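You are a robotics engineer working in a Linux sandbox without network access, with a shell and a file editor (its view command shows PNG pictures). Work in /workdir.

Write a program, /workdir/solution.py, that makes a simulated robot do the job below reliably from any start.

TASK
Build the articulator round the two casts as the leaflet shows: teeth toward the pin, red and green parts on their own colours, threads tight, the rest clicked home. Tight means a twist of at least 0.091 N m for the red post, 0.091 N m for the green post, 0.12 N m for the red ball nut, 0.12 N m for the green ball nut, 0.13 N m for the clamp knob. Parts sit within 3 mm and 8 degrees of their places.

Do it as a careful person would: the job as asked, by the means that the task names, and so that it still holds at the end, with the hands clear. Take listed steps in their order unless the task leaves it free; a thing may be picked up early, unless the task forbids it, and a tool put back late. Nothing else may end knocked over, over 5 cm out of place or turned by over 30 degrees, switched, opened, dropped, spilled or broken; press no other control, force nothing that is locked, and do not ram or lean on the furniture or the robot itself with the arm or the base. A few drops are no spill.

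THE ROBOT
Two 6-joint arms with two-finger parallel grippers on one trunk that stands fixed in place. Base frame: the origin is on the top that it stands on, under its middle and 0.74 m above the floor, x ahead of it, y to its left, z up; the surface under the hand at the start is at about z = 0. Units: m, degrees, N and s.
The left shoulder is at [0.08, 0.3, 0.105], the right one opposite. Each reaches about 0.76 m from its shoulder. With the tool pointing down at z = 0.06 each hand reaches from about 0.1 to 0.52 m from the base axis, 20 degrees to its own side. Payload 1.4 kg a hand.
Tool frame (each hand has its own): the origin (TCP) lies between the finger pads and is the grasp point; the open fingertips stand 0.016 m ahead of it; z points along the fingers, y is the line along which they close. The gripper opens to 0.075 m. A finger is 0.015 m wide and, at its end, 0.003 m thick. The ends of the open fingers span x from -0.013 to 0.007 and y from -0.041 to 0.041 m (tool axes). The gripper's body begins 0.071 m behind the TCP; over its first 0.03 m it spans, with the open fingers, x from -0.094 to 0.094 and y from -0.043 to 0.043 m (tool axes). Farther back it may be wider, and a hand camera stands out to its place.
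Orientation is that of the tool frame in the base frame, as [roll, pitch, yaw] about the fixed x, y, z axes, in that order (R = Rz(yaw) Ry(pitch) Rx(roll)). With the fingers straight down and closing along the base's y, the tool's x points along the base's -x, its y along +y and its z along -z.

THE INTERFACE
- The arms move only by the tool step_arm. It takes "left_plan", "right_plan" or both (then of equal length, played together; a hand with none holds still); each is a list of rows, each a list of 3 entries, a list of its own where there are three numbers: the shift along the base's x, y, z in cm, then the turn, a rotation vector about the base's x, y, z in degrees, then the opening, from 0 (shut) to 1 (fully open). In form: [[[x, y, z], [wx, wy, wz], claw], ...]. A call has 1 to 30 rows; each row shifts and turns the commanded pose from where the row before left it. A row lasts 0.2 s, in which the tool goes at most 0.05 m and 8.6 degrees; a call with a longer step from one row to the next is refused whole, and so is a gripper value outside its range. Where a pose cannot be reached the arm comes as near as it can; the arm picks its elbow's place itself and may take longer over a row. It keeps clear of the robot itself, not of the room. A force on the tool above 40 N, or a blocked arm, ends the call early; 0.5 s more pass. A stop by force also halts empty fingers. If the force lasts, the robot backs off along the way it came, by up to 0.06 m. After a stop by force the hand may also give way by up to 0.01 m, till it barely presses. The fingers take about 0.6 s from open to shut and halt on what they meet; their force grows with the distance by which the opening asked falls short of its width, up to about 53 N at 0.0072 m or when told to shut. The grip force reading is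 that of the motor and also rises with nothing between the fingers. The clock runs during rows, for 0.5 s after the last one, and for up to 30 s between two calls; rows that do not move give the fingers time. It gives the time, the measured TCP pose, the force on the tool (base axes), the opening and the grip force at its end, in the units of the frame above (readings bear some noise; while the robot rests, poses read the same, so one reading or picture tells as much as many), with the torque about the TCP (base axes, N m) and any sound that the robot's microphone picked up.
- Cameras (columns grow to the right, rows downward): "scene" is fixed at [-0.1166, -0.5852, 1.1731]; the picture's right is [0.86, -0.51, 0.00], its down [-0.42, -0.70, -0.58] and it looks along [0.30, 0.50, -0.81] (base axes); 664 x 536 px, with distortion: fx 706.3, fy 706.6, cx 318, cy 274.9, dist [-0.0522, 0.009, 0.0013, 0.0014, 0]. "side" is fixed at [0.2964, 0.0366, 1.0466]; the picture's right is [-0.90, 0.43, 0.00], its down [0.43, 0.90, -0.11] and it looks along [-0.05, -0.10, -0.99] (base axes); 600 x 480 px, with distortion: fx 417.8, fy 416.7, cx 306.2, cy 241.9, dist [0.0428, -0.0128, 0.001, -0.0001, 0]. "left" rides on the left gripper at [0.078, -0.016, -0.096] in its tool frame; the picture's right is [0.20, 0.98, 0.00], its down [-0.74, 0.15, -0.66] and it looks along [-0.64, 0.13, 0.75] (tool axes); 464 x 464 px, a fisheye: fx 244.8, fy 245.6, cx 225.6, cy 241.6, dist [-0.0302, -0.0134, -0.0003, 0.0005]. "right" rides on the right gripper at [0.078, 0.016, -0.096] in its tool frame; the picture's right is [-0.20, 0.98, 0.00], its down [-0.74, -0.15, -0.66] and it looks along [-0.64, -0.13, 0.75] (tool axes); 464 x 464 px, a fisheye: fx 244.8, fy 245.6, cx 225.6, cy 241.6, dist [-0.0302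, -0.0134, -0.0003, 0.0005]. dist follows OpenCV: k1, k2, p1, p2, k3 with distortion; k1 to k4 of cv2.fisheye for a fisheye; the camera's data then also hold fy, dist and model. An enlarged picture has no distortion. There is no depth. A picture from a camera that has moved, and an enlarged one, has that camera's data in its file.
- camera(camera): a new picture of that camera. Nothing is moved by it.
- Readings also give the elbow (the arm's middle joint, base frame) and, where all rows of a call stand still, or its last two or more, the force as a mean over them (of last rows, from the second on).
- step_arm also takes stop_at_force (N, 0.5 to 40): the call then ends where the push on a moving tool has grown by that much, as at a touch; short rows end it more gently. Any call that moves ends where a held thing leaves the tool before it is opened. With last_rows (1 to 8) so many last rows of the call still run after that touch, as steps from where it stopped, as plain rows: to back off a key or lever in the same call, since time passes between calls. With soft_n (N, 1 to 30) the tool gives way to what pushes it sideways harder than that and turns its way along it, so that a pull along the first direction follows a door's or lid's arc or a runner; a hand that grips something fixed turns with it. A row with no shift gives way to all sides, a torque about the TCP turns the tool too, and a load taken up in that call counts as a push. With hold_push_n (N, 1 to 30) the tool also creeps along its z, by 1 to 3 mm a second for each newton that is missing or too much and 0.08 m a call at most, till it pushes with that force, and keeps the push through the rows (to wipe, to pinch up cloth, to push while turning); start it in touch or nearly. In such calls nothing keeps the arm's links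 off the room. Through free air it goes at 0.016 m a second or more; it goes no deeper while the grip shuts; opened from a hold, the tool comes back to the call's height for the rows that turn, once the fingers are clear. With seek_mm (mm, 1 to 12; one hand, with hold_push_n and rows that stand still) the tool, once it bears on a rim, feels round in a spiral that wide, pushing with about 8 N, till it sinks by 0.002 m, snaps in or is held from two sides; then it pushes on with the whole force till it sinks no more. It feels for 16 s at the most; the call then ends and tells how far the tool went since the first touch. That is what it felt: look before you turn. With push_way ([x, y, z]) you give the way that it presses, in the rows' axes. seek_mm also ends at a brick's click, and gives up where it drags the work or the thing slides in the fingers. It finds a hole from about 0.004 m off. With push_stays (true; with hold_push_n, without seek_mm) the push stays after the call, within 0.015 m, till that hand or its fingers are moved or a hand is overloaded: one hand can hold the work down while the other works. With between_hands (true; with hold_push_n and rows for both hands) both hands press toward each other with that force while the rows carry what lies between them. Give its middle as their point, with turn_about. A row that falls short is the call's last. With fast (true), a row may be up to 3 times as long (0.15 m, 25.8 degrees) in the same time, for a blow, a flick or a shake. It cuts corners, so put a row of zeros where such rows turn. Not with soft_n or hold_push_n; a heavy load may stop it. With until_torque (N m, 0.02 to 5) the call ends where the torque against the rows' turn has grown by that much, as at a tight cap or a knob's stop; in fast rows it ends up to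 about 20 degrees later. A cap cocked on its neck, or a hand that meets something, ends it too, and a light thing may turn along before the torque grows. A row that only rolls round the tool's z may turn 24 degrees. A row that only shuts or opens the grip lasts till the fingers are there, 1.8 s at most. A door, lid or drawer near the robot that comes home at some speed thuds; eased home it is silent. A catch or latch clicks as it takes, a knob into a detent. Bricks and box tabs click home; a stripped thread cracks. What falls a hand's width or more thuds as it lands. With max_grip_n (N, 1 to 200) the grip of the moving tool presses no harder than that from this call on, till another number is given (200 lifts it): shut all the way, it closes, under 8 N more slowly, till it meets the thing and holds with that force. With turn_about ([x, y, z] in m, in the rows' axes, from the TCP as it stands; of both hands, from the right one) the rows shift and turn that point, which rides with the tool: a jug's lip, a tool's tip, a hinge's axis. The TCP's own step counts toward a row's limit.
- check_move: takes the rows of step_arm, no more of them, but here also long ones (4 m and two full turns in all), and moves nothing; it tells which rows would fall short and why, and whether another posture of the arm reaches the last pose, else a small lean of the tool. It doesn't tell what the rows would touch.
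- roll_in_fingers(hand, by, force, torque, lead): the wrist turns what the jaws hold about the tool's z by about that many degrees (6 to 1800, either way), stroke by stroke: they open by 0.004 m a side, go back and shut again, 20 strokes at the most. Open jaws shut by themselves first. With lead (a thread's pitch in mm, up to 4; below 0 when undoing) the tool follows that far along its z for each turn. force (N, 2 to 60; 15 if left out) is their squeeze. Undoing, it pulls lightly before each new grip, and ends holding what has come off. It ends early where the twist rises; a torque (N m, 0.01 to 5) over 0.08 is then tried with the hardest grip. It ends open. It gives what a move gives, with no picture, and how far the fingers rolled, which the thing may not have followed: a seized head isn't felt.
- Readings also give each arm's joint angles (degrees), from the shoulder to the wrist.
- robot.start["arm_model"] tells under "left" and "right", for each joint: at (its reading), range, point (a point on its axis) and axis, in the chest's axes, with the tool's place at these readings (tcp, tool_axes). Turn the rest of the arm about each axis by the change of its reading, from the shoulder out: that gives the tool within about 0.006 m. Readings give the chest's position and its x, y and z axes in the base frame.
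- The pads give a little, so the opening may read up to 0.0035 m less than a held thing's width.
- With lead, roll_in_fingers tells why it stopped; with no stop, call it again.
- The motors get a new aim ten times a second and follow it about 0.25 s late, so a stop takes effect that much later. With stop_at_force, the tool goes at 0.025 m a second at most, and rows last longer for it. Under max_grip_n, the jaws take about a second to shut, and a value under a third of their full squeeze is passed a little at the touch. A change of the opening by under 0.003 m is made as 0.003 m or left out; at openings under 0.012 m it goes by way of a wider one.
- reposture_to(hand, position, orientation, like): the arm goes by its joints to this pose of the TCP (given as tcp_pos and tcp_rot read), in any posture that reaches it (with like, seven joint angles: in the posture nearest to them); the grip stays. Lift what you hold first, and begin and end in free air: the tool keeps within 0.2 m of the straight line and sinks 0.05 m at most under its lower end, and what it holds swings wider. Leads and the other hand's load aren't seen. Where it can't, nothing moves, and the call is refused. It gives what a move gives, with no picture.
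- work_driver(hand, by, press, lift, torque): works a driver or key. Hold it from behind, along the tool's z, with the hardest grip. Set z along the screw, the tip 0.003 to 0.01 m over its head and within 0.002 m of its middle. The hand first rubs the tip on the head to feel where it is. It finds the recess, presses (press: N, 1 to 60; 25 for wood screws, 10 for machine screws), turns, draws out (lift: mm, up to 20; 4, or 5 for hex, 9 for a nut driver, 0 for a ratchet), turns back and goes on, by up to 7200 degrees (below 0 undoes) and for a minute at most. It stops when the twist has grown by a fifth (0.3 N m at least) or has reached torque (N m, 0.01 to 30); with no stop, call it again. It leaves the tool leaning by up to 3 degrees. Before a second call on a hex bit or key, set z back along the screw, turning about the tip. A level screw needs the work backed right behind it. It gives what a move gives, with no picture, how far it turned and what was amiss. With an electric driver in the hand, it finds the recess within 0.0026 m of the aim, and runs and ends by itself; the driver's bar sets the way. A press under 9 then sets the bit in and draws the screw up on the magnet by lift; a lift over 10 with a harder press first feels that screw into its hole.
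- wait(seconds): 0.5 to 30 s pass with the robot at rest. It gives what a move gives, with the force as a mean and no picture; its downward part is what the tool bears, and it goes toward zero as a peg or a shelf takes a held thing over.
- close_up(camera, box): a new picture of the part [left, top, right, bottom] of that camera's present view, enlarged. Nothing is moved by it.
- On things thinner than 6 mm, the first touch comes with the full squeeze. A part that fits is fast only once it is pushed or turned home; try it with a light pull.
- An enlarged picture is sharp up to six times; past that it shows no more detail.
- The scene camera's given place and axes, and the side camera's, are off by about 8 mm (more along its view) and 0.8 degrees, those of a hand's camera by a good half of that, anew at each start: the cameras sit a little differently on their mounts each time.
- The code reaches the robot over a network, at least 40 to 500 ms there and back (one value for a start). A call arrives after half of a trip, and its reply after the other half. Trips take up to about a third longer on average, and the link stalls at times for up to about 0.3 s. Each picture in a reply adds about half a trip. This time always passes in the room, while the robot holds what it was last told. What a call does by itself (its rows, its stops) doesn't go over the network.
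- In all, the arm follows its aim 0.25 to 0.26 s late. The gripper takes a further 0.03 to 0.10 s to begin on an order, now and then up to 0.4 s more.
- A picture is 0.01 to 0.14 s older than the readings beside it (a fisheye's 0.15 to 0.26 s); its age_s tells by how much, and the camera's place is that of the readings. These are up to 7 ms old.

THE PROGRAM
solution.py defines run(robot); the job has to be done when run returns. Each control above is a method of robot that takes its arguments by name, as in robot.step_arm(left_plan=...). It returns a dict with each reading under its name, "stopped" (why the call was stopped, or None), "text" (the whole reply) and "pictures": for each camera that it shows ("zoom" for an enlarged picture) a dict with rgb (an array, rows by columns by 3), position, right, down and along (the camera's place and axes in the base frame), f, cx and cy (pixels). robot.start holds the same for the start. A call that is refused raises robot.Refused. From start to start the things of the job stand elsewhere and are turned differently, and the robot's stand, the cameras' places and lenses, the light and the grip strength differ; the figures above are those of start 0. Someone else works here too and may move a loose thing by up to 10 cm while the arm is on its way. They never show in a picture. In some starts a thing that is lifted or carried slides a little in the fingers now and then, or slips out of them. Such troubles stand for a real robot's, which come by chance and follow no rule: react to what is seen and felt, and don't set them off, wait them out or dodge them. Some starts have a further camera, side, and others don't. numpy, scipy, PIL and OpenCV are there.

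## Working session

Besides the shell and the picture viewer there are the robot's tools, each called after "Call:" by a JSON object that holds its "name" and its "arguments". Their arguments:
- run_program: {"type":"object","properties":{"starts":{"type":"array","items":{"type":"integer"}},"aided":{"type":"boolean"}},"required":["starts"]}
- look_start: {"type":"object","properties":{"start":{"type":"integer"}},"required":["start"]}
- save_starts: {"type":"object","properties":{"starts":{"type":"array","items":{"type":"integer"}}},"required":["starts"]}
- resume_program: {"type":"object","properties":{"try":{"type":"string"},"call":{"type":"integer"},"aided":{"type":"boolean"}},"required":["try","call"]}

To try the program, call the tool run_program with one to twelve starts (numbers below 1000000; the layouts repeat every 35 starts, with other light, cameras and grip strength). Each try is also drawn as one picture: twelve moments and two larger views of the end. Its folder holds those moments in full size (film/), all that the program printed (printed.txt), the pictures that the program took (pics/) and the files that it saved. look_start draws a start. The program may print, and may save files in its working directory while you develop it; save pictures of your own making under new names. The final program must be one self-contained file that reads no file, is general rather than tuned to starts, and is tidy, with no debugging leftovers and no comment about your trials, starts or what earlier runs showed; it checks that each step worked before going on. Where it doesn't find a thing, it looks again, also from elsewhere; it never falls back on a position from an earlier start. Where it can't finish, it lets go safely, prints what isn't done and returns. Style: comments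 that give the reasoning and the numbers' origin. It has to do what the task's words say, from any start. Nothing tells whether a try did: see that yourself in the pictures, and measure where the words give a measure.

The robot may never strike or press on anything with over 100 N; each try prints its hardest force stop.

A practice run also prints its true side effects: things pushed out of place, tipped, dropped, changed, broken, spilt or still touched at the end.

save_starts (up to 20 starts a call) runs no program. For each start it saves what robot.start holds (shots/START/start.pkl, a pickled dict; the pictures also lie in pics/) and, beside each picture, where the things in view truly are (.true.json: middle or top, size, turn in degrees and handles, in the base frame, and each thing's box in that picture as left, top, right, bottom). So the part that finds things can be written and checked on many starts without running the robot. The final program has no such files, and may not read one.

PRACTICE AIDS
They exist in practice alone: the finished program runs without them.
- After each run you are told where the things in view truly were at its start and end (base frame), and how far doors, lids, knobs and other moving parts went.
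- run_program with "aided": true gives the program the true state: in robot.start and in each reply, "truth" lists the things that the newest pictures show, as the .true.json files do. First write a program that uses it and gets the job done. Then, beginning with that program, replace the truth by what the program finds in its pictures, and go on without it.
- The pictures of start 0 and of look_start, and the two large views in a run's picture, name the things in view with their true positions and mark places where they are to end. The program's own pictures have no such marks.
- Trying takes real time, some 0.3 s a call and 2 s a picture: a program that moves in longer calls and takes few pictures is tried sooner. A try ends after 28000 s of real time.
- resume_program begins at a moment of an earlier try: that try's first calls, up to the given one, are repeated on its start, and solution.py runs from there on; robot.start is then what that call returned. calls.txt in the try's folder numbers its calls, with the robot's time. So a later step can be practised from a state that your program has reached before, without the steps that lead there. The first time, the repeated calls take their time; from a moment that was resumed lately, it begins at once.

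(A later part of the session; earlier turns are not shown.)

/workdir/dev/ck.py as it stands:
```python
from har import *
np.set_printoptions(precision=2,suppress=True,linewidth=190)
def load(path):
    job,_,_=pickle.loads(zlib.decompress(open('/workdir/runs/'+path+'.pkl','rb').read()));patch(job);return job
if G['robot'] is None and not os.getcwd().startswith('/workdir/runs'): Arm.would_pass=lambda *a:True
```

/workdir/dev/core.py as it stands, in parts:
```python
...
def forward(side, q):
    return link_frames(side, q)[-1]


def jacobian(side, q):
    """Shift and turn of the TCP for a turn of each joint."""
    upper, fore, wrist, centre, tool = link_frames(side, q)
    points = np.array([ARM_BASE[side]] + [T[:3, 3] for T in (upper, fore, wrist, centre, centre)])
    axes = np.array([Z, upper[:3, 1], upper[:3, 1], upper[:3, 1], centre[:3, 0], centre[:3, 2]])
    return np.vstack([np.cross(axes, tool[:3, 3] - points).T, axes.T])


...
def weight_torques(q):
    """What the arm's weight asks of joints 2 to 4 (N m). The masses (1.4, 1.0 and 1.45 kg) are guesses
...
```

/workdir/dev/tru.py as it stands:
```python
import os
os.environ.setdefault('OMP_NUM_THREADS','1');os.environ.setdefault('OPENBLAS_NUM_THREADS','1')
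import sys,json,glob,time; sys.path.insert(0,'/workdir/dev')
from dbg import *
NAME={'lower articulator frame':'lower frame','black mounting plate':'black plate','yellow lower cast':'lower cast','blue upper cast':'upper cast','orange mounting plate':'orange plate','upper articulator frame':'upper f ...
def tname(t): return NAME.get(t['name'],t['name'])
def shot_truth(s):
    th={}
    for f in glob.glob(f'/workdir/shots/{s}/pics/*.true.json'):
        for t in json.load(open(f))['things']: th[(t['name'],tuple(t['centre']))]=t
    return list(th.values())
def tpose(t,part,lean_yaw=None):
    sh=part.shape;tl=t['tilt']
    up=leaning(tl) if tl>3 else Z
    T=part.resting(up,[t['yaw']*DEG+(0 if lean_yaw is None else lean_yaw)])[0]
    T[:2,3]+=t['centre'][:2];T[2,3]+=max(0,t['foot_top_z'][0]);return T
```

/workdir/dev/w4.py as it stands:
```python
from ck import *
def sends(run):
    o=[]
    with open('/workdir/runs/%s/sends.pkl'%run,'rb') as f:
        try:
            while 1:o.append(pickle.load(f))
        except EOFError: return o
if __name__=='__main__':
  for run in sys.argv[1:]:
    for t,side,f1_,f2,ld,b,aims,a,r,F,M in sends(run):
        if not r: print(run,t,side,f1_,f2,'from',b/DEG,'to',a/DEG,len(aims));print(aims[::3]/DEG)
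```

```bash
cd /workdir/dev; cat > dr.py <<'E'
from w4 import *
def rows_of(run,sd):
    out=[]
    for t,side,f1_,f2,ld,b,aims,a,r,F,M in sends(run):
        if side!=sd: continue
        if not r: out.append((t,None)); continue
        if f1_!='follow' or len(aims)<4 or np.isnan(a).any(): continue
        d=aims[-1]-aims[max(0,len(aims)-6)]; mv=a-b
        ok=(np.abs(d)>1*DEG)&(np.abs(mv)>1*DEG)&(np.sign(d)==np.sign(mv))
        if a[3]>84*DEG: continue
        way=np.sign(d); lag=LAG.copy(); lag[1:4]+=LAG_UNDER_LOAD*np.abs(weight_torques(a))
        res=aims[-1]-a-way*lag
        Ji=np.linalg.inv(jacobian(side,a)); R=forward(side,a)[:3,:3]
        A=np.c_[-Ji[:,:3]*MM,-Ji[:,3:]@R*DEG,np.diag(way)*DEG]/DEG
        out.append((t,(A[ok],res[ok]/DEG)))
    return out
def solve(rs):
    A=np.vstack([r[0] for r in rs]);y=np.concatenate([r[1] for r in rs]);w=np.ones(len(y))
    for _ in range(5):
        x=np.linalg.solve((A.T*w)@A+0.01*np.eye(12),(A.T*w)@y);e=y-A@x;w=1/(1+(e/0.4)**2)
    return x,np.median(np.abs(e)),np.median(np.abs(y)),len(y)
for run in sys.argv[1:]:
  for sd in SIDES:
    rs=rows_of(run,sd)
    print(run,sd,'stops',[t for t,r in rs if r is None])
    rs=[(t,r) for t,r in rs if r is not None]
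    for ch in np.array_split(np.arange(len(rs)),3):
        x,e,y,n=solve([rs[i][1] for i in ch]);print('  ',rs[ch[0]][0],rs[ch[-1]][0],'dp',x[:3].round(1),'dth',x[3:6].round(2),'extra',x[6:].round(2),round(e,2),round(y,2),n)
E
python3 dr.py 038_start43 038_start36 038_start55 038_start69; head -c 1500 ../runs/038_start43/log.txt
```

```text
038_start43 left stops [2067.6]
   6.2 651.1 dp [-0.6 -0.5 -1.4] dth [ 0.02  0.33 -0.21] extra [-0.11  0.02 -0.02 -0.05  0.17  0.21] 0.15 0.28 162
   659.1 1241.9 dp [-1.7  0.5 -2.4] dth [-0.09  0.39 -0.33] extra [-0.07 -0.1  -0.05  0.04  0.07  0.18] 0.19 0.39 144
   1243.6 2047.7 dp [-1.6 -0.5  0.5] dth [-0.12  0.11 -0.38] extra [-0.06 -0.02 -0.2  -0.05  0.36  0.33] 0.21 0.39 167
038_start43 right stops []
   11.6 157.2 dp [ 0.9  0.5 -1.5] dth [-0.22  0.03  0.12] extra [-0.17 -0.02 -0.03 -0.06  0.    0.  ] 0.08 0.27 40
   161.1 1701.4 dp [ 1.   0.4 -0.8] dth [0.06 0.06 0.11] extra [-0.11 -0.25 -0.22 -0.05  0.01 -0.03] 0.12 0.22 56
   1705.4 2020.4 dp [ 2.9  0.7 -0.1] dth [ 0.11 -0.13 -0.05] extra [-0.29 -0.06 -0.15 -0.13  0.4   0.21] 0.17 0.4 50
038_start36 left stops [1758.7]
   5.9 1584.5 dp [-1.   0.6 -1.4] dth [0.12 0.22 0.06] extra [-0.17 -0.14 -0.09 -0.18 -0.15 -0.04] 0.15 0.26 132
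   1586.5 2082.1 dp [-0.6  0.2 -0.9] dth [0.07 0.17 0.04] extra [-0.1  -0.11  0.05 -0.02 -0.14 -0.03] 0.18 0.22 110
   2084.3 3046.3 dp [-0.  -0.8 -0.1] dth [ 0.01  0.06 -0.02] extra [-0.14 -0.04 -0.11 -0.12  0.02  0.01] 0.12 0.19 118
038_start36 right stops [2411.2]
   11.2 729.0 dp [-0.1  0.8 -0.4] dth [ 0.01  0.11 -0.34] extra [-0.11 -0.1  -0.24  0.15 -0.18  0.25] 0.16 0.26 205
   732.3 1626.3 dp [-0.6 -0.1  1.9] dth [ 0.26  0.13 -0.15] extra [-0.18  0.07 -0.03  0.06  0.1   0.21] 0.19 0.35 204
   1657.8 3057.5 dp [ 1.  -0.8  6.5] dth [-0.28 -0.71 -0.17] extra [-0.36 -0.08 -0.28 -0.    0.43  0.36] 0.37 0.49 289
038_start55 left stops []
   6.2 924.5 dp [-0.2  0.9 -1.1] dth [-0.08  0.03 -0.17] extra [-0.11 -0.06 -0.08 -0.04  0.34  0.35] 0.2 0.31 137
   965.9 1813.8 dp [1.7 1.2 0. ] dth [-0.08  0.02  0.04] extra [-0.24 -0.16 -0.58 -0.38  0.14  0.42] 0.19 0.45 115
   1816.7 3580.3 dp [ 0.4  1.5 -0.3] dth [-0.09  0.19  0.43] extra [-0.19  0.06 -0.17 -0.14  0.09 -0.16] 0.22 0.33 209
038_start55 right stops []
   11.8 1450.5 dp [-0.2  1.4 -0.2] dth [-0.08  0.09  0.1 ] extra [-0.01 -0.04 -0.05  0.05 -0.15  0.24] 0.2 0.28 210
   1459.7 2513.8 dp [-1.8  3.1  0.3] dth [-0.14 -0.09  0.09] extra [-0.2  -0.03 -0.07  0.09  0.24  0.43] 0.17 0.42 199
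   2530.2 3588.6 dp [-1.3  3.9  1.1] dth [-0.14 -0.22  0.43] extra [-0.19  0.09 -0.24  0.1  -0.08  0.33] 0.18 0.67 205
038_start69 left stops [3416.7, 3440.3]
   6.2 1029.3 dp [ 0.4 -0.7  0.2] dth [0.02 0.04 0.01] extra [ 0.04 -0.14 -0.22 -0.1  -0.06  0.16] 0.14 0.2 205
   1045.2 2369.0 dp [ 0.6 -0.1  1.2] dth [0.18 0.05 0.04] extra [-0.07 -0.13 -0.14 -0.09  0.06  0.13] 0.17 0.24 212
   2471.2 3850.0 dp [-0.9 -0.3  0.1] dth [ 0.01 -0.02  0.14] extra [-0.04 -0.14 -0.22  0.05 -0.21 -0.  ] 0.25 0.31 196
038_start69 right stops []
   11.5 1406.1 dp [-0.  -0.9 -0.7] dth [-0.04  0.11 -0.23] extra [-0.27 -0.03 -0.13  0.07  0.02  0.12] 0.17 0.23 201
   1414.1 2304.8 dp [-0.8 -1.1 -1.6] dth [ 0.01  0.26 -0.35] extra [-0.16  0.05 -0.07  0.08  0.14  0.21] 0.17 0.37 188
   2307.2 3859.6 dp [-2.  -2.5 -5.5] dth [0.05 0.49 0.01] extra [-0.14 -0.06  0.08  0.31  0.13 -0.18] 0.29 0.77 246
  11.6 admit side upper cast 0.72 at [139.5 -139.1 21.1]
  11.6 admit side orange plate 0.78 at [219.0 5.6 14.9]
  11.6 admit side green ball nut 0.53 at [312.5 -92.2 8.2]
  11.6 admit side green ball nut 0.62 at [311.4 -90.2 8.8]
  11.6 admit side joint cap 0.58 at [317.1 -16.6 10.4]
  11.6 admit side joint cap 0.77 at [319.4 -18.5 5.4]
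  11.6 admit side lower frame 0.66 at [281.6 134.0 12.1]
  11.6 admit side rack 0.67 at [390.1 -68.4 20.6]
  11.6 admit side guide pin 0.37 at [414.0 -151.9 61.9]
  11.6 admit side red post 0.77 at [414.5 15.3 49.6]
  11.6 admit side green post 0.58 at [414.5 -26.7 49.7]
  11.6 admit side red ball nut 0.69 at [372.9 -110.3 19.3]
  11.6 admit side joint cap 0.75 at [471.8 -147.3 5.4]
  11.6 admit side cross bar 0.72 at [451.8 124.3 4.0]
  11.6 admit side support pin 0.58 at [393.9 99.5 6.5]
  11.6 admit side pin table 0.62 at [471.3 46.1 5.0]
  11.6 admit side clamp knob 0.76 at [445.9 152.5 15.2]
  11.6 admit side upper frame 0.75 at [360.7 299.9 10.0]
  11.6 admit side black plate 0.70 at [80.0 130.3 6.6]
  11.6 admit scene lower cast 0.39 at [236.8 328.4 16.2]
  11.6 admit scene lower cast 0.45 at [237.0 328.5 16.2]
 173.0 SURVEY off [-11.8 1.8 0.7] rack 0.71; lower frame 0.61; upper frame 0.76; cross bar 0.59; lower cast 0.55; upper cast 0.69; orange plate 0.76; black plate 0.51; guide pin 0.67; red post 0.78; green post 0.75; support pin 0.65; red ball nut 0.62; green ball nut 0.68; pin table 0.64; clamp knob 0.71; joint cap 0.82; joint c
```

```bash
cd /workdir/dev; cat > dr2.py <<'E'
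import sys
args=sys.argv[1:]; sys.argv=sys.argv[:1]
from dr import *
def solve6(rs,ex):
    A=np.vstack([r[0] for r in rs]);y=np.concatenate([r[1] for r in rs])-A[:,6:]@ex;A=A[:,:6];w=np.ones(len(y))
    for _ in range(5):
        x=np.linalg.solve((A.T*w)@A+np.diag([0.002]*3+[0.3]*3),(A.T*w)@y);e=y-A@x;w=1/(1+(e/0.4)**2)
    return x,np.median(np.abs(e)),len(y)
for run,sd in zip(args[::2],args[1::2]):
    rs=[(t,r) for t,r in rows_of(run,sd) if r is not None]
    ex=solve([r for t,r in rs[:len(rs)//2]])[0][6:]
    print(run,sd)
    for ch in np.array_split(np.arange(len(rs)),len(rs)//14):
        x,e,n=solve6([rs[i][1] for i in ch],ex);print('  ',rs[ch[0]][0],rs[ch[-1]][0],'dp',x[:3].round(1),'dth',x[3:6].round(2),round(e,2),n)
E
python3 dr2.py 038_start69 right 038_start36 right 038_start43 right 038_start55 right; grep -h ">>" ../runs/038_start{69,36,43,55}/log.txt | cut -c1-200
```

```text
038_start69 right
   11.5 160.5 dp [ 0.4 -0.1 -0.7] dth [-0.08  0.16 -0.21] 0.13 43
   164.4 578.2 dp [-0.1 -1.  -0.5] dth [-0.07 -0.09 -0.09] 0.19 39
   585.4 658.4 dp [ 0.1 -2.  -1. ] dth [-0.01 -0.22 -0.09] 0.11 26
   670.7 757.4 dp [ 0.6 -0.7 -0.4] dth [-0.21 -0.01 -0.2 ] 0.18 25
   759.1 907.0 dp [ 0.  -1.4 -1.5] dth [-0.02  0.26 -0.25] 0.19 39
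   1001.2 1476.7 dp [-1.3 -0.7 -0.7] dth [-0.01  0.19 -0.06] 0.15 46
   1479.2 1553.6 dp [ 0.6 -1.  -0.9] dth [-0.16  0.28 -0.05] 0.1 28
   1561.0 1698.1 dp [ 1.  -1.7 -1.4] dth [-0.06  0.37 -0.06] 0.12 34
   1705.5 1768.7 dp [-1.2 -3.   0. ] dth [-0.3   0.46 -0.31] 0.17 17
   1770.3 1903.6 dp [-0.  -2.4 -3. ] dth [ 0.18  0.3  -0.97] 0.18 28
   1910.1 2196.1 dp [-1.7 -2.5 -2.8] dth [0.27 0.37 0.05] 0.14 46
   2216.6 2390.5 dp [-1.4 -2.1 -2.5] dth [ 0.22  0.37 -0.11] 0.2 43
   2398.4 2480.0 dp [-2.6 -1.6 -4. ] dth [ 0.16  0.36 -0.04] 0.08 32
   2487.6 2735.8 dp [-2.9 -1.6 -3.9] dth [0.16 0.45 0.12] 0.24 41
   2741.6 3327.5 dp [-1.7 -2.  -5.3] dth [ 0.1   0.39 -0.18] 0.12 46
   3346.4 3569.7 dp [  0.3  -6.5 -10.5] dth [-0.32  0.52  0.36] 0.22 59
   3622.5 3859.6 dp [ 0.3 -6.2 -8.9] dth [-0.3   0.25  0.19] 0.18 43
038_start36 right
   11.2 146.0 dp [-0.2 -0.4 -1.4] dth [0.28 0.23 0.01] 0.15 44
   150.1 252.1 dp [ 0.1 -0.4 -1. ] dth [-0.11  0.13 -0.21] 0.07 31
   253.5 376.7 dp [1.4 0.3 0.1] dth [ 0.05 -0.01 -0.09] 0.14 25
   388.2 440.1 dp [-0.9 -0.9  1. ] dth [-0.15  0.19 -0.71] 0.39 18
   441.8 524.6 dp [-0.   0.6  0.2] dth [ 0.08  0.09 -0.14] 0.13 33
   526.0 647.0 dp [ 1.1  1.1 -1.1] dth [0.04 0.12 0.  ] 0.08 23
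   654.3 703.7 dp [-1.3  0.4 -0.3] dth [-0.33  0.16 -0.5 ] 0.19 19
   709.7 864.6 dp [-0.2  0.3  0.6] dth [ 0.14  0.27 -0.51] 0.19 45
   878.7 944.8 dp [ 0.4  1.4 -0.2] dth [ 0.2  -0.   -0.25] 0.08 23
   960.3 1090.8 dp [0.6 0.  1.1] dth [ 0.37  0.14 -0.03] 0.1 24
   1098.0 1165.3 dp [-0.3 -0.9 -0.2] dth [ 0.02  0.54 -0.31] 0.21 20
   1207.2 1277.8 dp [-1.3  0.7  3.9] dth [ 0.12 -0.01  0.02] 0.11 29
   1279.2 1397.9 dp [-0.3  0.7  1.9] dth [0.2  0.07 0.03] 0.06 26
   1409.6 1499.3 dp [0.4 0.4 1.8] dth [0.36 0.22 0.21] 0.1 24
   1500.8 1553.3 dp [-0.2  1.   3.6] dth [-0.13  0.26 -0.38] 0.13 19
   1626.3 1912.5 dp [ 1.4 -0.5 10.4] dth [-0.59 -1.54 -0.25] 0.24 50
   1915.1 2126.7 dp [ 0.3  0.3 11.3] dth [-0.45 -1.69  0.39] 0.15 46
   2158.7 2286.8 dp [-1.3 -0.2  8.1] dth [-0.32 -0.96  0.76] 0.15 38
   2289.2 2499.5 dp [ 2.5 -3.8  4.4] dth [-0.58 -0.26  0.35] 0.22 35
   2516.6 2651.3 dp [ 1.5 -0.7 -1.4] dth [-0.03 -0.05 -0.06] 0.1 28
   2660.7 2697.6 dp [ 1.6 -0.4  0. ] dth [-0.02 -0.02 -0.38] 0.13 17
   2699.2 2827.8 dp [-0.3 -2.6 -2.1] dth [-0.11  0.41 -0.44] 0.17 38
   2843.2 3057.5 dp [ 0.4 -1.7  1.3] dth [ 0.15 -0.04 -0.33] 0.18 43
038_start43 right
   11.6 157.2 dp [ 0.9  0.6 -1.6] dth [-0.16  0.06  0.04] 0.1 40
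   161.1 1701.4 dp [ 0.9 -0.2 -1.3] dth [0.08 0.15 0.1 ] 0.14 56
   1705.4 2020.4 dp [ 3.   0.8 -0.1] dth [ 0.06 -0.09 -0.13] 0.28 50
038_start55 right
   11.8 184.2 dp [ 0.2  0.9 -0.8] dth [ 0.05  0.29 -0.01] 0.23 43
   188.7 604.8 dp [0.  0.7 0. ] dth [-0.16  0.27  0.02] 0.17 46
   608.0 683.7 dp [0.3 2.2 0.7] dth [0.18 0.   0.06] 0.11 18
   691.5 795.5 dp [ 1.5  4.  -1.7] dth [-0.45  0.14  0.06] 0.16 21
   797.0 862.0 dp [-0.1  0.2 -1.6] dth [ 0.05  0.29 -0.59] 0.22 27
   867.1 1432.9 dp [-1.   1.9 -0.4] dth [ 0.02 -0.04  0.32] 0.15 50
   1447.9 1526.7 dp [-1.9  4.7 -1.4] dth [-0.14  0.1  -0.29] 0.09 24
   1544.8 1694.6 dp [-2.   2.7  0. ] dth [ 0.01 -0.04  0.12] 0.07 29
   1702.4 1749.8 dp [-2.9  1.  -0.1] dth [-0.18  0.44  0.14] 0.12 18
   1751.4 1807.5 dp [ 0.4  2.3 -0.9] dth [-0.31 -0.1  -0.34] 0.35 19
   1842.1 2137.1 dp [-3.3  3.7  0.6] dth [-0.05 -0.09  0.21] 0.16 47
   2152.3 2436.8 dp [-2.7  2.6 -0.2] dth [-0.34  0.07  0.42] 0.17 50
   2440.9 2620.9 dp [-3.4  3.9  0.2] dth [-0.11  0.03  0.38] 0.14 41
   2637.7 2730.3 dp [-2.   5.8 -1.9] dth [-0.01 -0.02  0.26] 0.19 22
   2738.1 2960.4 dp [-3.9  4.  -0.5] dth [ 0.24 -0.24 -0.  ] 0.17 31
   2968.3 3026.2 dp [-2.7  0.7  0. ] dth [-0.16  0.08  0.39] 0.11 17
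   3028.0 3211.3 dp [-1.1  2.1  1.9] dth [-0.26 -0.43 -0.34] 0.3 24
   3213.7 3346.6 dp [-1.1  3.6  1. ] dth [-0.05  0.06  0.6 ] 0.15 45
   3355.8 3588.6 dp [-1.7  3.9  1.5] dth [-0.17 -0.21  0.28] 0.22 42
1982.4    >> heard: snap
3416.7    >> stopped in row 3 (left hand): the arm was blocked (hand on something outside); the commanded pose is now the measured one
3440.3    >> stopped in row 3 (left hand): the arm was blocked (hand on something outside); the commanded pose is now the measured one
3603.0    >> heard: snap
3837.3    >> heard: snap
1731.9    >> heard: snap
1758.7     >> stopped in row 6 (left hand): the held thing left the tool; the commanded pose is now the measured one
2410.4      >> right hand out of reach, approached as far as the arm can: row 1 (row 1: joint 4 at its end (1 is at the shoulder); short by 0.003 m and 1.0 degrees)
2966.7    >> heard: snap
3035.2    >> heard: snap
1848.3    >> heard: snap
2066.6    >> left hand out of reach, approached as far as the arm can: row 27 (row 27: the arm can't take that pose from this posture; short by 0.023 m and 5.0 degrees)
1972.6    >> heard: snap
3319.7    >> heard: snap
3477.7    >> heard: snap
3569.3    >> heard: snap
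```

```bash
cd /workdir/dev; cat har.py
```

```text
from tru import *
import zlib,traceback,functools
G=dict(robot=None,calls=0,clock=0,n=0,log=None,truth={},depth=0,pics=True)
def log(*a):
    G['log'].write('%6.1f %s%s\n'%(G['clock'],' '*G['depth'],' '.join(str(x) for x in a)));G['log'].flush()
def f1(v): return '['+' '.join('%.1f'%x for x in np.ravel(v))+']'
class Proxy:
    def __getstate__(s): return {}
    def __setstate__(s,d): pass
    def __getattr__(s,n):
        if n.startswith('__'): raise AttributeError(n)
        a=getattr(G['robot'],n)
        if n in('start','Refused'): return a
        def call(**k):
            G['calls']+=1;r=a(**k)
            G['clock']=r.get('clock',G['clock']) or G['clock']
            if n=='close_up': G['piccall']=G['calls']
            if 'truth' in r: G['last_truth']=r['truth']
            if n not in('close_up','camera','check_move'):
              for l in r['text'].split('\n'):
                if l.strip() and not any(l.startswith(x) for x in('clock','left_','right_','chest')) and 'joints allow' not in l and 'stops so far' not in l: log('>>',l[:300])
            return r
        return call
def true_all():
    out={}
    for c in('scene','side','left','right'):
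        if c in G['robot'].start['pictures'] or G.get('resumed'):
            try: r=Proxy().camera(camera=c)
            except Exception: continue
            for t in r.get('truth',[]): out[(t['name'],tuple(np.round(t['centre'],2)))]=t
            if G.get('quick',True) and c=='side': break
    return list(out.values())
def true_rel(name):
    if not G['aided']: return
    th=true_all();F=[t for t in th if tname(t)=='lower frame']
    if not F: return
    F=F[0];sh=G['job'].bench.frame.shape;T=pose(F['centre'],rot(Z*F['yaw']*DEG))@pose(-sh.middle);T[2,3]=0
    for t in th:
        if tname(t)==name: log('TRUE',name,'rel',f1(apply(inv(T),t['centre'])/MM),'yaw %.0f tilt %.0f'%(wrapped((t['yaw']-F['yaw'])*DEG)/DEG,t['tilt']),'z',f1(np.array(t['foot_top_z'])/MM),'frame',f1(np.array(F['centre'][:2])/MM),F['yaw'])
def wrap(cls,name,before=None,after=None):
    f=getattr(cls,name)
    @functools.wraps(f)
    def g(*a,**k):
        if before:
            m=before(*a,**k)
            if m is not None: log(name,m)
        G['depth']+=1
        try: r=f(*a,**k)
        finally: G['depth']-=1
        if after:
            m=after(r,*a,**k)
            if m is not None: log(name,'=',m)
        return r
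    setattr(cls,name,g)
def nm(b): return getattr(b,'name','finger')
def st(a): return 'p%s F%s Mz%.2f w%.1f'%(f1(a.wrist.T[:3,3]/MM),f1(a.force),a.torque[2],a.width/MM)
def install_logging():
    obs=Bench.observe
    def observe(s,view,group,*a,**k):
        B=[b.T for b in group];C=view.T;rej=s.belief.reject;acc=s.belief.accept;info={}
        def note(ok):
            info['su']=s.belief.surprise();info['d']=difference(inv(view.T)@group[0].T,inv(C)@B[0]);info['ok']=ok
            if G['pics'] and (G.get('phase')!='survey'):
                G['n']+=1
                with open('obs.pkl','ab') as f: pickle.dump((G['n'],G.get('piccall'),view.camera.name,view.camera.neutral,view.T,[(nm(b),b.T) for b in group],B,[(nm(b),b.T) for b in s.bodies() if b not in group],view.focal,view.centre,view.blockers),f)
                cv2.imwrite('ov/%04d.jpg'%G['n'],overlay(view,group,s.bodies(),1,'%d %s %s'%(G['n'],nm(group[0]),'' if ok else 'REJ')),[1,88])
        s.belief.reject=lambda:(note(False),rej());s.belief.accept=lambda:(note(True),acc())
        try: r=obs(s,view,group,*a,**k)
        finally: del s.belief.reject,s.belief.accept
        if G.get('phase')!='survey': log('see#%d'%G['n'],view.camera.name[:2],nm(group[0]),'-' if r is None else '%.2f'%r,'su%.1f'%info['su'],'d%s %.1f'%(f1(C[:3,:3]@info['d'][:3]/MM),np.linalg.norm(info['d'][3:])/DEG),'' if info['ok'] else 'REJ')
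        return r
    Bench.observe=observe
    wrap(Bench,'admit',before=lambda s,v,p,T,sc:'%s %s %.2f at %s'%(v.camera.name,p.name,sc,f1(apply(T,p.shape.middle)/MM)))
    pm=core.plan_move
    def plan_move(b,p,*a,**k):
        t=time.process_time();m=pm(b,p,*a,**k)
        log('plan',p.name,'NONE' if m is None else '%s final=%s tilt %.0f>%.0f take%s q%s>%s'%(m.arm.side,m.final,angle_between((p.T@m.take)[:3,2],-Z)/DEG,angle_between(m.place[:3,2],-Z)/DEG,f1(apply(m.take,TIP)/MM),(inverse(m.arm.side,p.T@m.take)/DEG).round().astype(int),(inverse(m.arm.side,m.place)/DEG).round().astype(int)),'%.1fs'%(time.process_time()-t));return m
    core.plan_move=plan_move
    wrap(Hands,'travel',after=lambda r,s,a,q:'%s %s'%(a.side,st(a)))
    wrap(Hands,'close_in',after=lambda r,s,a,goal,pt,*x:'J2 %.2f rest %s tilt %.1f %s'%(r/DEG,f1((apply(goal(),pt)-apply(a.wrist.T,pt)-a.point_jacobian(apply(a.wrist.T,pt))[:3,1]*r)/MM),np.linalg.norm(difference(goal(),a.wrist.T)[3:5])/DEG,st(a)))
    wrap(Arm,'would_pass',after=lambda r,a,q,w:'%s %s %s'%(r,a.side,(q[-1]/DEG).round().astype(int)))
    wrap(Arm,'creep',after=lambda r,a,t:f1(t/DEG))
    wrap(Arm,'sink',after=lambda r,a,*x,**k:st(a))
    def seat(r,s,p,*c):
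        d=np.sqrt(np.diag(s.belief.doubt(p,p.on,p.T[:3,3])))[:3]
        return '%s h %.1f off %s sd %s tilt %.1f'%(r,height_of(p)/MM,f1((p.T[:2,3]-seat_of(p)[:2,3])/MM),f1(d/MM),angle_between(p.T[:3,2],Z)/DEG)
    wrap(Fitter,'see_seat',after=seat)
    wrap(Fitter,'witnesses',after=lambda r,s,a,p,*x:'%s eye %s q%s'%([c.name for c in r],f1((r[0].T[:3,3]-p.T[:3,3])/MM),(a.partner.wrist.q/DEG).round().astype(int)))
    wrap(Fitter,'see_articulator',after=lambda r,s,c,p=None:'%s %s yaw %.1f'%(c.name,r,yaw_of(s.bench.frame.T)/DEG))
    for n in('pick','set_down'): wrap(Hands,n,before=lambda s,m,p:p.name)
    wrap(Fitter,'mate',before=lambda s,m,p:p.name)
    wrap(Job,'clear_hands',before=lambda s,**k:traceback.format_exc()[-700:] if sys.exc_info()[1] else '')
    wrap(Arm,'set_grip',after=lambda r,a,o,**k:'w%.1f F%.0f'%(a.width/MM,a.reply[a.side+'_grip_force']) if k.get('max_grip_n',0)>20 else None)
    wrap(Room,'give_way',before=lambda s,p:f1(p/MM))
    wrap(Job,'find_at_seat',after=lambda r,s,p:'%s %.2f'%(p.name,p.score))
    wrap(Job,'find',before=lambda s,p:p.name)
    wrap(Fitter,'push_home',before=lambda s,p:p.name,after=lambda r,s,p:'click %s'%p.clicked)
    wrap(Fitter,'tighten',before=lambda s,p:p.name,after=lambda r,s,p:'turned %.0f'%(p.turned/DEG))
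    wrap(Fitter,'check_seat',before=lambda s,a,p,*x:true_rel(p.name),after=lambda r,s,a,p,*x:'h %.1f'%(height_of(p)/MM))
    wrap(Job,'install',after=lambda r,s,p:true_rel(p.name))
    wrap(Arm,'follow',after=lambda r,a,*x,**k:st(a) if not r else None)
    wrap(Fitter,'stroke',after=lambda r,s,a,p,w,an,push=0,lim=0:'%.0f left %.0f push %d lim %.2f %s'%(an/DEG,turns_left(p)/DEG,push,lim,' '.join('%.2f'%x for x in r)))
    wrap(Arm,'send',after=lambda r,a,aims,**k:st(a) if G.get('verbose') or sys._getframe(2).f_code.co_name=='press' else None)
    snd=Arm.send
    def send(a,aims,**k):
        b=a.wrist.reading;r=snd(a,aims,**k)
        with open('sends.pkl','ab') as f: pickle.dump((G['clock'],a.side,sys._getframe(1).f_code.co_name,sys._getframe(2).f_code.co_name,a.load is not None,b,np.array(aims),a.wrist.reading,r,a.force,a.torque),f)
        return r
    Arm.send=send
def checkpoint(job,tag):
    g,job.bench.room.glimpses=job.bench.room.glimpses,[]
    open('ck_%s.pkl'%tag,'wb').write(zlib.compress(pickle.dumps((job,G['calls'],G['n'])),1));job.bench.room.glimpses=g
    log('CHECKPOINT',tag,'call',G['calls'],'cpu %.0f'%time.process_time())
def check_survey(job,fix):
    B=job.bench;th=G['start_truth'] if G['aided'] else []
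    if G['aided']:
        seen={(t['name'],tuple(np.round(t['centre'],2))):t for t in th+true_all()};th=list(seen.values())
    F=[t for t in th if tname(t)=='lower frame'];off=apply(B.frame.T,B.frame.shape.middle)-F[0]['centre'] if F and B.frame.score>0 else np.zeros(3)
    o=[]
    for p in B.things:
        c=[t for t in th if tname(t)==p.name];m=apply(p.T,p.shape.middle) if p.score>0 else np.full(3,9.)
        d=min([np.linalg.norm((m-off-t['centre'])[:2]) for t in c]) if c else -1e-3
        o.append('%s %.2f%s'%(p.name,p.score,' WRONG' if d>.02 else ''))
    log('SURVEY off',f1(off/MM),'; '.join(o))
def patch(job):
    if not hasattr(job.bench.room,'yields'): job.bench.room.yields=np.zeros(job.bench.room.shape,np.uint8);job.bench.turn_rack()
    if not hasattr(job.bench.room,'foot'): job.bench.room.foot=np.full(job.bench.room.shape[1],np.inf)
    for a in job.bench.arms:
        if not hasattr(a,'shunned'): a.shunned=[]
        a.parking=np.array([95 if a.side=='left' else -95,6,63,80,0,0])*DEG
    for p,n in zip(job.bench.parts,kit()):
        for k,v in vars(n).items():
            if k not in('value','parent','on','score','home','turned','clicked','duds','cramped','offered') or not hasattr(p,k): setattr(p,k,v)
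def begin(robot,resume=None):
    G.update(robot=robot,log=open('log.txt','w'),aided='truth' in robot.start,start_truth=robot.start.get('truth'));os.makedirs('ov',exist_ok=True);install_logging()
    if resume:
        job,G['calls'],G['n']=pickle.loads(zlib.decompress(open(resume,'rb').read()));G['resumed']=True
        patch(job)
    else:
        job=Job(Proxy());G['phase']='survey';G['job']=job;job.survey();G['phase']=None;check_survey(job,True)
    G['job']=job;return job
def run_parts(job,upto=99,skip=(),attempts=4,room=True):
    core.ATTEMPTS=attempts;core.print=lambda *a:(log('SETBACK',*a),print('%.0f'%G['clock'],*a),isinstance(sys.exc_info()[1],Setback) or log('BUG',traceback.format_exc()))
    for k,p in enumerate(job.bench.parts[:upto]):
        if p.home or k in skip: continue
        checkpoint(job,'%02d'%k);log('=====',p.name)
        try:
            if k==1 and room: job.make_room()
            job.persist(p)
        except Exception:
            checkpoint(job,'fail');log('FAIL',traceback.format_exc());print('FAIL',p.name,traceback.format_exc().strip().split('\n')[-1]);break
    job.finish();log('END cpu %.0f rss %d'%(time.process_time(),__import__('resource').getrusage(0).ru_maxrss/1024))
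```

```bash
cd /workdir/dev; python3 - <<'E'
from w4 import *
for run,t0,t1 in (('038_start36',1545,1660),('038_start69',3290,3360),('038_start43',1780,1962)):
  print(run)
  for t,side,f1_,f2,ld,b,aims,a,r,F,M in sends(run):
    if t0<=t<=t1 and side=='right': print(t,f1_,len(aims),'aim',(aims[-1]/DEG).round(1),'lead',((aims[-1]-a)/DEG).round(1),'max4 %.1f min3 %.0f'%(aims[:,3].max()/DEG,aims[:,2].min()/DEG))
E
```

```text
038_start36
1553.3 follow 28 aim [-92.5   5.7  61.6  74.9   1.4  -0.1] lead [-0.3  0.3  1.2 -1.9 -0.3  0.6] max4 78.1 min3 62
1626.3 follow 26 aim [ 83.  -39.8 146.8  42.   11.6  74.3] lead [ 0.8 -0.7  2.3 -2.2  1.2  0.8] max4 74.6 min3 62
1627.1 relax 1 aim [ 82.3 -39.5 145.2  43.2  10.4  73.4] lead [ 0.2 -0.4  0.7 -0.9  0.2 -0. ] max4 43.2 min3 145
1657.8 follow 26 aim [-93.1   6.2  61.2  77.3   0.2  -1.6] lead [-0.4  0.1  1.4 -0.8 -1.  -0.7] max4 77.3 min3 61
038_start69
3293.5 follow 26 aim [ 53.6   2.7 121.2  63.8   1.9 -15.2] lead [ 0.3  0.8 -0.3  0.1  0.6 -0.6] max4 79.5 min3 63
3295.3 follow 3 aim [ 54.    3.9 118.5  63.6   2.1 -13.6] lead [ 0.5  0.6 -2.3  0.3  0.7  0.9] max4 63.7 min3 118
3297.0 follow 5 aim [ 54.2   6.4 125.1  56.7   2.4 -13.4] lead [ 0.2  0.5 -0.1 -0.   0.6  0.5] max4 62.0 min3 122
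3298.4 creep 2 aim [ 54.    4.3 124.5  55.7   2.5 -13.8] lead [ 0.  -1.4 -0.8  0.   0.6  0.1] max4 55.7 min3 124
3299.4 creep 2 aim [ 54.    3.7 124.5  56.5   1.6 -13.9] lead [ 0.  -1.2 -0.5  0.6 -0.3  0.1] max4 56.5 min3 125
3300.3 relax 1 aim [ 54.    4.6 124.4  56.7   1.5 -13.9] lead [ 0.  -0.3 -0.7  0.8 -0.4  0.1] max4 56.7 min3 124
3301.8 creep 2 aim [ 54.1   4.7 124.5  55.6   1.5 -13.8] lead [ 0.2 -0.3 -0.7  0.1 -0.3  0.2] max4 55.6 min3 124
3302.6 relax 1 aim [ 54.    4.7 124.5  56.3   1.5 -13.9] lead [-0.  -0.2 -0.7  0.8 -0.4  0. ] max4 56.3 min3 125
3304.0 creep 2 aim [ 54.    6.6 124.6  56.3   1.6 -13.9] lead [ 0.   0.4 -0.6  0.7 -0.3  0.1] max4 56.3 min3 125
3304.8 relax 1 aim [ 54.1   5.9 124.5  56.5   1.5 -13.9] lead [ 0.  -0.2 -0.7  0.8 -0.3  0.1] max4 56.5 min3 124
3305.9 set_grip 1 aim [ 54.1   5.9 124.5  56.5   1.5 -13.9] lead [ 0.  -0.2 -0.7  0.8 -0.3  0.1] max4 56.5 min3 124
3307.8 follow 6 aim [ 54.    1.4 117.3  66.7   1.8 -14. ] lead [ 0.1 -1.1 -2.3  1.8 -0.   0.1] max4 66.7 min3 117
3311.8 follow 14 aim [ 81.5  32.8  82.3  73.3   0.  -12.7] lead [-0.8  1.4 -0.5  0.2 -0.7 -0.7] max4 83.1 min3 73
3313.3 follow 3 aim [ 80.6  29.4  83.7  71.9  -0.3 -13.7] lead [-0.8 -1.9 -0.2 -0.1 -0.8 -1. ] max4 72.5 min3 83
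3315.0 follow 5 aim [ 81.4  33.8  88.1  65.8   1.3 -13.8] lead [-0.3  1.2 -0.  -0.7  0.6 -0.8] max4 70.7 min3 85
3316.7 sink 5 aim [ 81.3  34.6  87.5  67.1   0.5 -13.1] lead [-0.4  2.  -0.7  0.4 -0.1 -0.2] max4 67.1 min3 87
3317.5 relax 1 aim [ 81.3  32.3  87.5  67.3   0.5 -13. ] lead [-0.4 -0.2 -0.8  0.7 -0.1 -0. ] max4 67.3 min3 87
3318.6 set_grip 1 aim [ 81.3  32.3  87.5  67.3   0.5 -13. ] lead [-0.4 -0.2 -0.8  0.7 -0.1 -0. ] max4 67.3 min3 87
3320.2 follow 5 aim [ 81.7  28.9  81.9  74.4   0.6 -13. ] lead [-0.  -1.6 -2.4  1.8 -0.   0.1] max4 74.4 min3 82
3325.1 follow 13 aim [ 74.3 -13.5 142.6   6.9 -12.7 -15.7] lead [-1.   0.5 -0.  -0.2 -1.4 -1. ] max4 70.8 min3 86
3327.5 follow 6 aim [ 73.9  -9.2 147.3  -1.5 -13.1 -16. ] lead [-0.9  1.   0.1 -1.3 -1.3 -1.1] max4 5.4 min3 144
3329.1 follow 3 aim [ 74.8  -9.  145.   -2.2 -13.2 -16.1] lead [-0.2  0.6 -2.1 -0.1 -1.1 -0.9] max4 -1.7 min3 145
3330.5 creep 2 aim [ 74.5  -9.8 146.5   0.2 -11.2 -14.3] lead [-0.3 -0.2 -0.7  2.   0.3  0.6] max4 0.2 min3 146
3331.3 relax 1 aim [ 74.4  -9.8 146.4  -1.  -11.9 -15. ] lead [-0.4 -0.2 -0.7  0.8 -0.3 -0.2] max4 -1.0 min3 146
3332.7 creep 2 aim [ 74.3  -9.8 146.5  -2.3 -13.3 -15. ] lead [-0.4 -0.2 -0.7 -0.3 -0.9 -0.1] max4 -2.3 min3 146
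3333.5 relax 1 aim [ 74.3  -9.8 146.5  -1.2 -12.7 -15.1] lead [-0.6 -0.2 -0.7  0.9 -0.4 -0.2] max4 -1.2 min3 147
3334.9 creep 2 aim [ 74.3  -9.8 146.5   0.2 -11.5 -15. ] lead [-0.6 -0.2 -0.7  2.2 -0.2 -0.2] max4 0.2 min3 147
3336.0 creep 2 aim [ 74.5  -9.8 146.5   0.3 -11.8 -15. ] lead [-0.5 -0.2 -0.7  2.4 -0.4 -0.1] max4 0.3 min3 147
3337.1 creep 2 aim [ 74.5  -9.8 146.6   0.3 -11.9 -15.1] lead [-0.5 -0.2 -0.6  2.2 -0.5 -0.2] max4 0.3 min3 147
3337.9 relax 1 aim [ 74.5  -9.8 146.5  -1.  -11.8 -15.1] lead [-0.4 -0.2 -0.7  1.1 -0.5 -0.2] max4 -1.0 min3 146
3339.2 creep 2 aim [ 74.4  -8.6 146.6  -1.1 -11.9 -15. ] lead [-0.5  0.8 -0.7  1.  -0.5 -0.2] max4 -1.1 min3 147
3340.3 creep 2 aim [ 74.4  -8.4 146.6  -1.2 -11.9 -15. ] lead [-0.5  1.  -0.7  0.9 -0.5 -0.2] max4 -1.2 min3 147
3341.4 creep 2 aim [ 74.4  -8.2 146.6  -1.2 -11.9 -15. ] lead [-0.6  1.1 -0.6  0.8 -0.5 -0.2] max4 -1.2 min3 147
3342.4 creep 2 aim [ 74.6  -8.1 146.5  -1.1 -11.8 -15. ] lead [-0.5  1.2 -0.7  0.9 -0.4 -0.2] max4 -1.1 min3 147
3343.3 relax 1 aim [ 74.5  -9.3 146.5  -1.  -12.  -15. ] lead [-0.5  0.1 -0.6  0.9 -0.6 -0.2] max4 -1.0 min3 146
3344.5 set_grip 1 aim [ 74.5  -9.3 146.5  -1.  -12.  -15. ] lead [-0.4  0.1 -0.7  1.  -0.3 -0.2] max4 -1.0 min3 146
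3346.4 follow 6 aim [ 74.9 -15.8 138.9  11.9 -11.6 -14.9] lead [-0.1 -0.9 -2.4  2.   0.   0.1] max4 11.9 min3 139
3352.7 follow 26 aim [ 29.2  24.1  83.5  70.4 -46.4  90. ] lead [-0.3  1.4 -2.7  0.1 -1.3  1.2] max4 80.6 min3 83
3355.0 follow 3 aim [ 29.5  21.   88.6  67.7 -47.   88.8] lead [-0.  -1.5 -0.4 -0.3 -1.   0. ] max4 69.1 min3 88
038_start43
1781.2 follow 41 aim [-95.4   4.8  62.7  78.9   0.8   2.7] lead [-0.6 -0.7  0.4  0.9 -0.9  0.7] max4 78.9 min3 59
1825.0 follow 37 aim [  57.   -25.9  138.4   42.1  -23.9 -100.2] lead [ 0.8 -1.5  1.4 -0.9 -1.  -0.6] max4 78.2 min3 64
1825.9 relax 1 aim [ 56.3 -24.9 137.1  42.9 -22.8 -99.6] lead [ 0.4 -0.5  0.1 -0.2  0.1  0.1] max4 42.9 min3 137
1862.5 follow 37 aim [-95.3   6.8  61.8  78.6   2.7   2.3] lead [-1.1  1.1 -1.5  0.4  0.1  0.3] max4 78.6 min3 62
1894.9 follow 25 aim [ 84.3 -29.2 134.1  43.4  45.1  38.6] lead [ 0.8 -0.5  0.7  0.   1.5  1.9] max4 77.0 min3 64
1895.9 relax 1 aim [ 83.5 -28.8 133.2  43.5  43.7  37. ] lead [ 0.4 -0.1 -0.3  0.4  0.2  0.6] max4 43.5 min3 133
1930.8 follow 24 aim [-96.1   6.9  61.4  78.7   0.6   0.6] lead [-1.   1.1 -1.6  0.1 -1.2 -1.2] max4 78.7 min3 61
1948.6 follow 31 aim [ 54.   -0.  122.7  69.2  -7.8  37. ] lead [ 1.1  0.3  1.4  0.7 -1.3  1.5] max4 77.5 min3 64
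1950.3 follow 3 aim [ 55.3  -1.8 123.4  69.7  -8.1  37.5] lead [ 1.1 -1.6  1.3  0.7 -1.1  1.6] max4 69.7 min3 123
1952.2 follow 6 aim [ 55.3   2.4 128.3  61.5  -5.7  37.6] lead [ 0.8  0.4  1.2 -0.9  0.5  1.2] max4 67.6 min3 124
1953.7 creep 2 aim [ 54.5   1.5 127.   60.8  -7.5  36.6] lead [ 0.3 -0.5 -0.1 -0.9 -1.1  0.3] max4 60.8 min3 127
1954.9 creep 2 aim [ 54.5   1.5 127.   60.6  -6.6  36.5] lead [ 0.4 -0.6 -0.  -0.9 -0.2  0.2] max4 60.6 min3 127
1956.0 creep 2 aim [ 54.5   1.5 126.9  60.6  -6.6  36.5] lead [ 0.3 -0.5 -0.1 -0.9 -0.2  0.1] max4 60.6 min3 127
1956.9 relax 1 aim [ 54.5   1.5 127.   61.3  -6.5  36.5] lead [ 0.4 -0.5 -0.1 -0.2 -0.2  0.2] max4 61.3 min3 127
1958.4 creep 2 aim [ 54.5   3.5 126.9  61.4  -6.5  36.5] lead [ 0.5  0.5 -0.1 -0.1 -0.1  0.3] max4 61.4 min3 127
1959.3 relax 1 aim [ 54.4   2.5 127.   61.4  -6.6  36.4] lead [ 0.4 -0.8 -0.  -0.2 -0.2  0.1] max4 61.4 min3 127
1961.0 set_grip 1 aim [ 54.4   2.5 127.   61.4  -6.6  36.4] lead [ 0.3 -0.7 -0.  -0.2 -0.2  0.1] max4 61.4 min3 127
```

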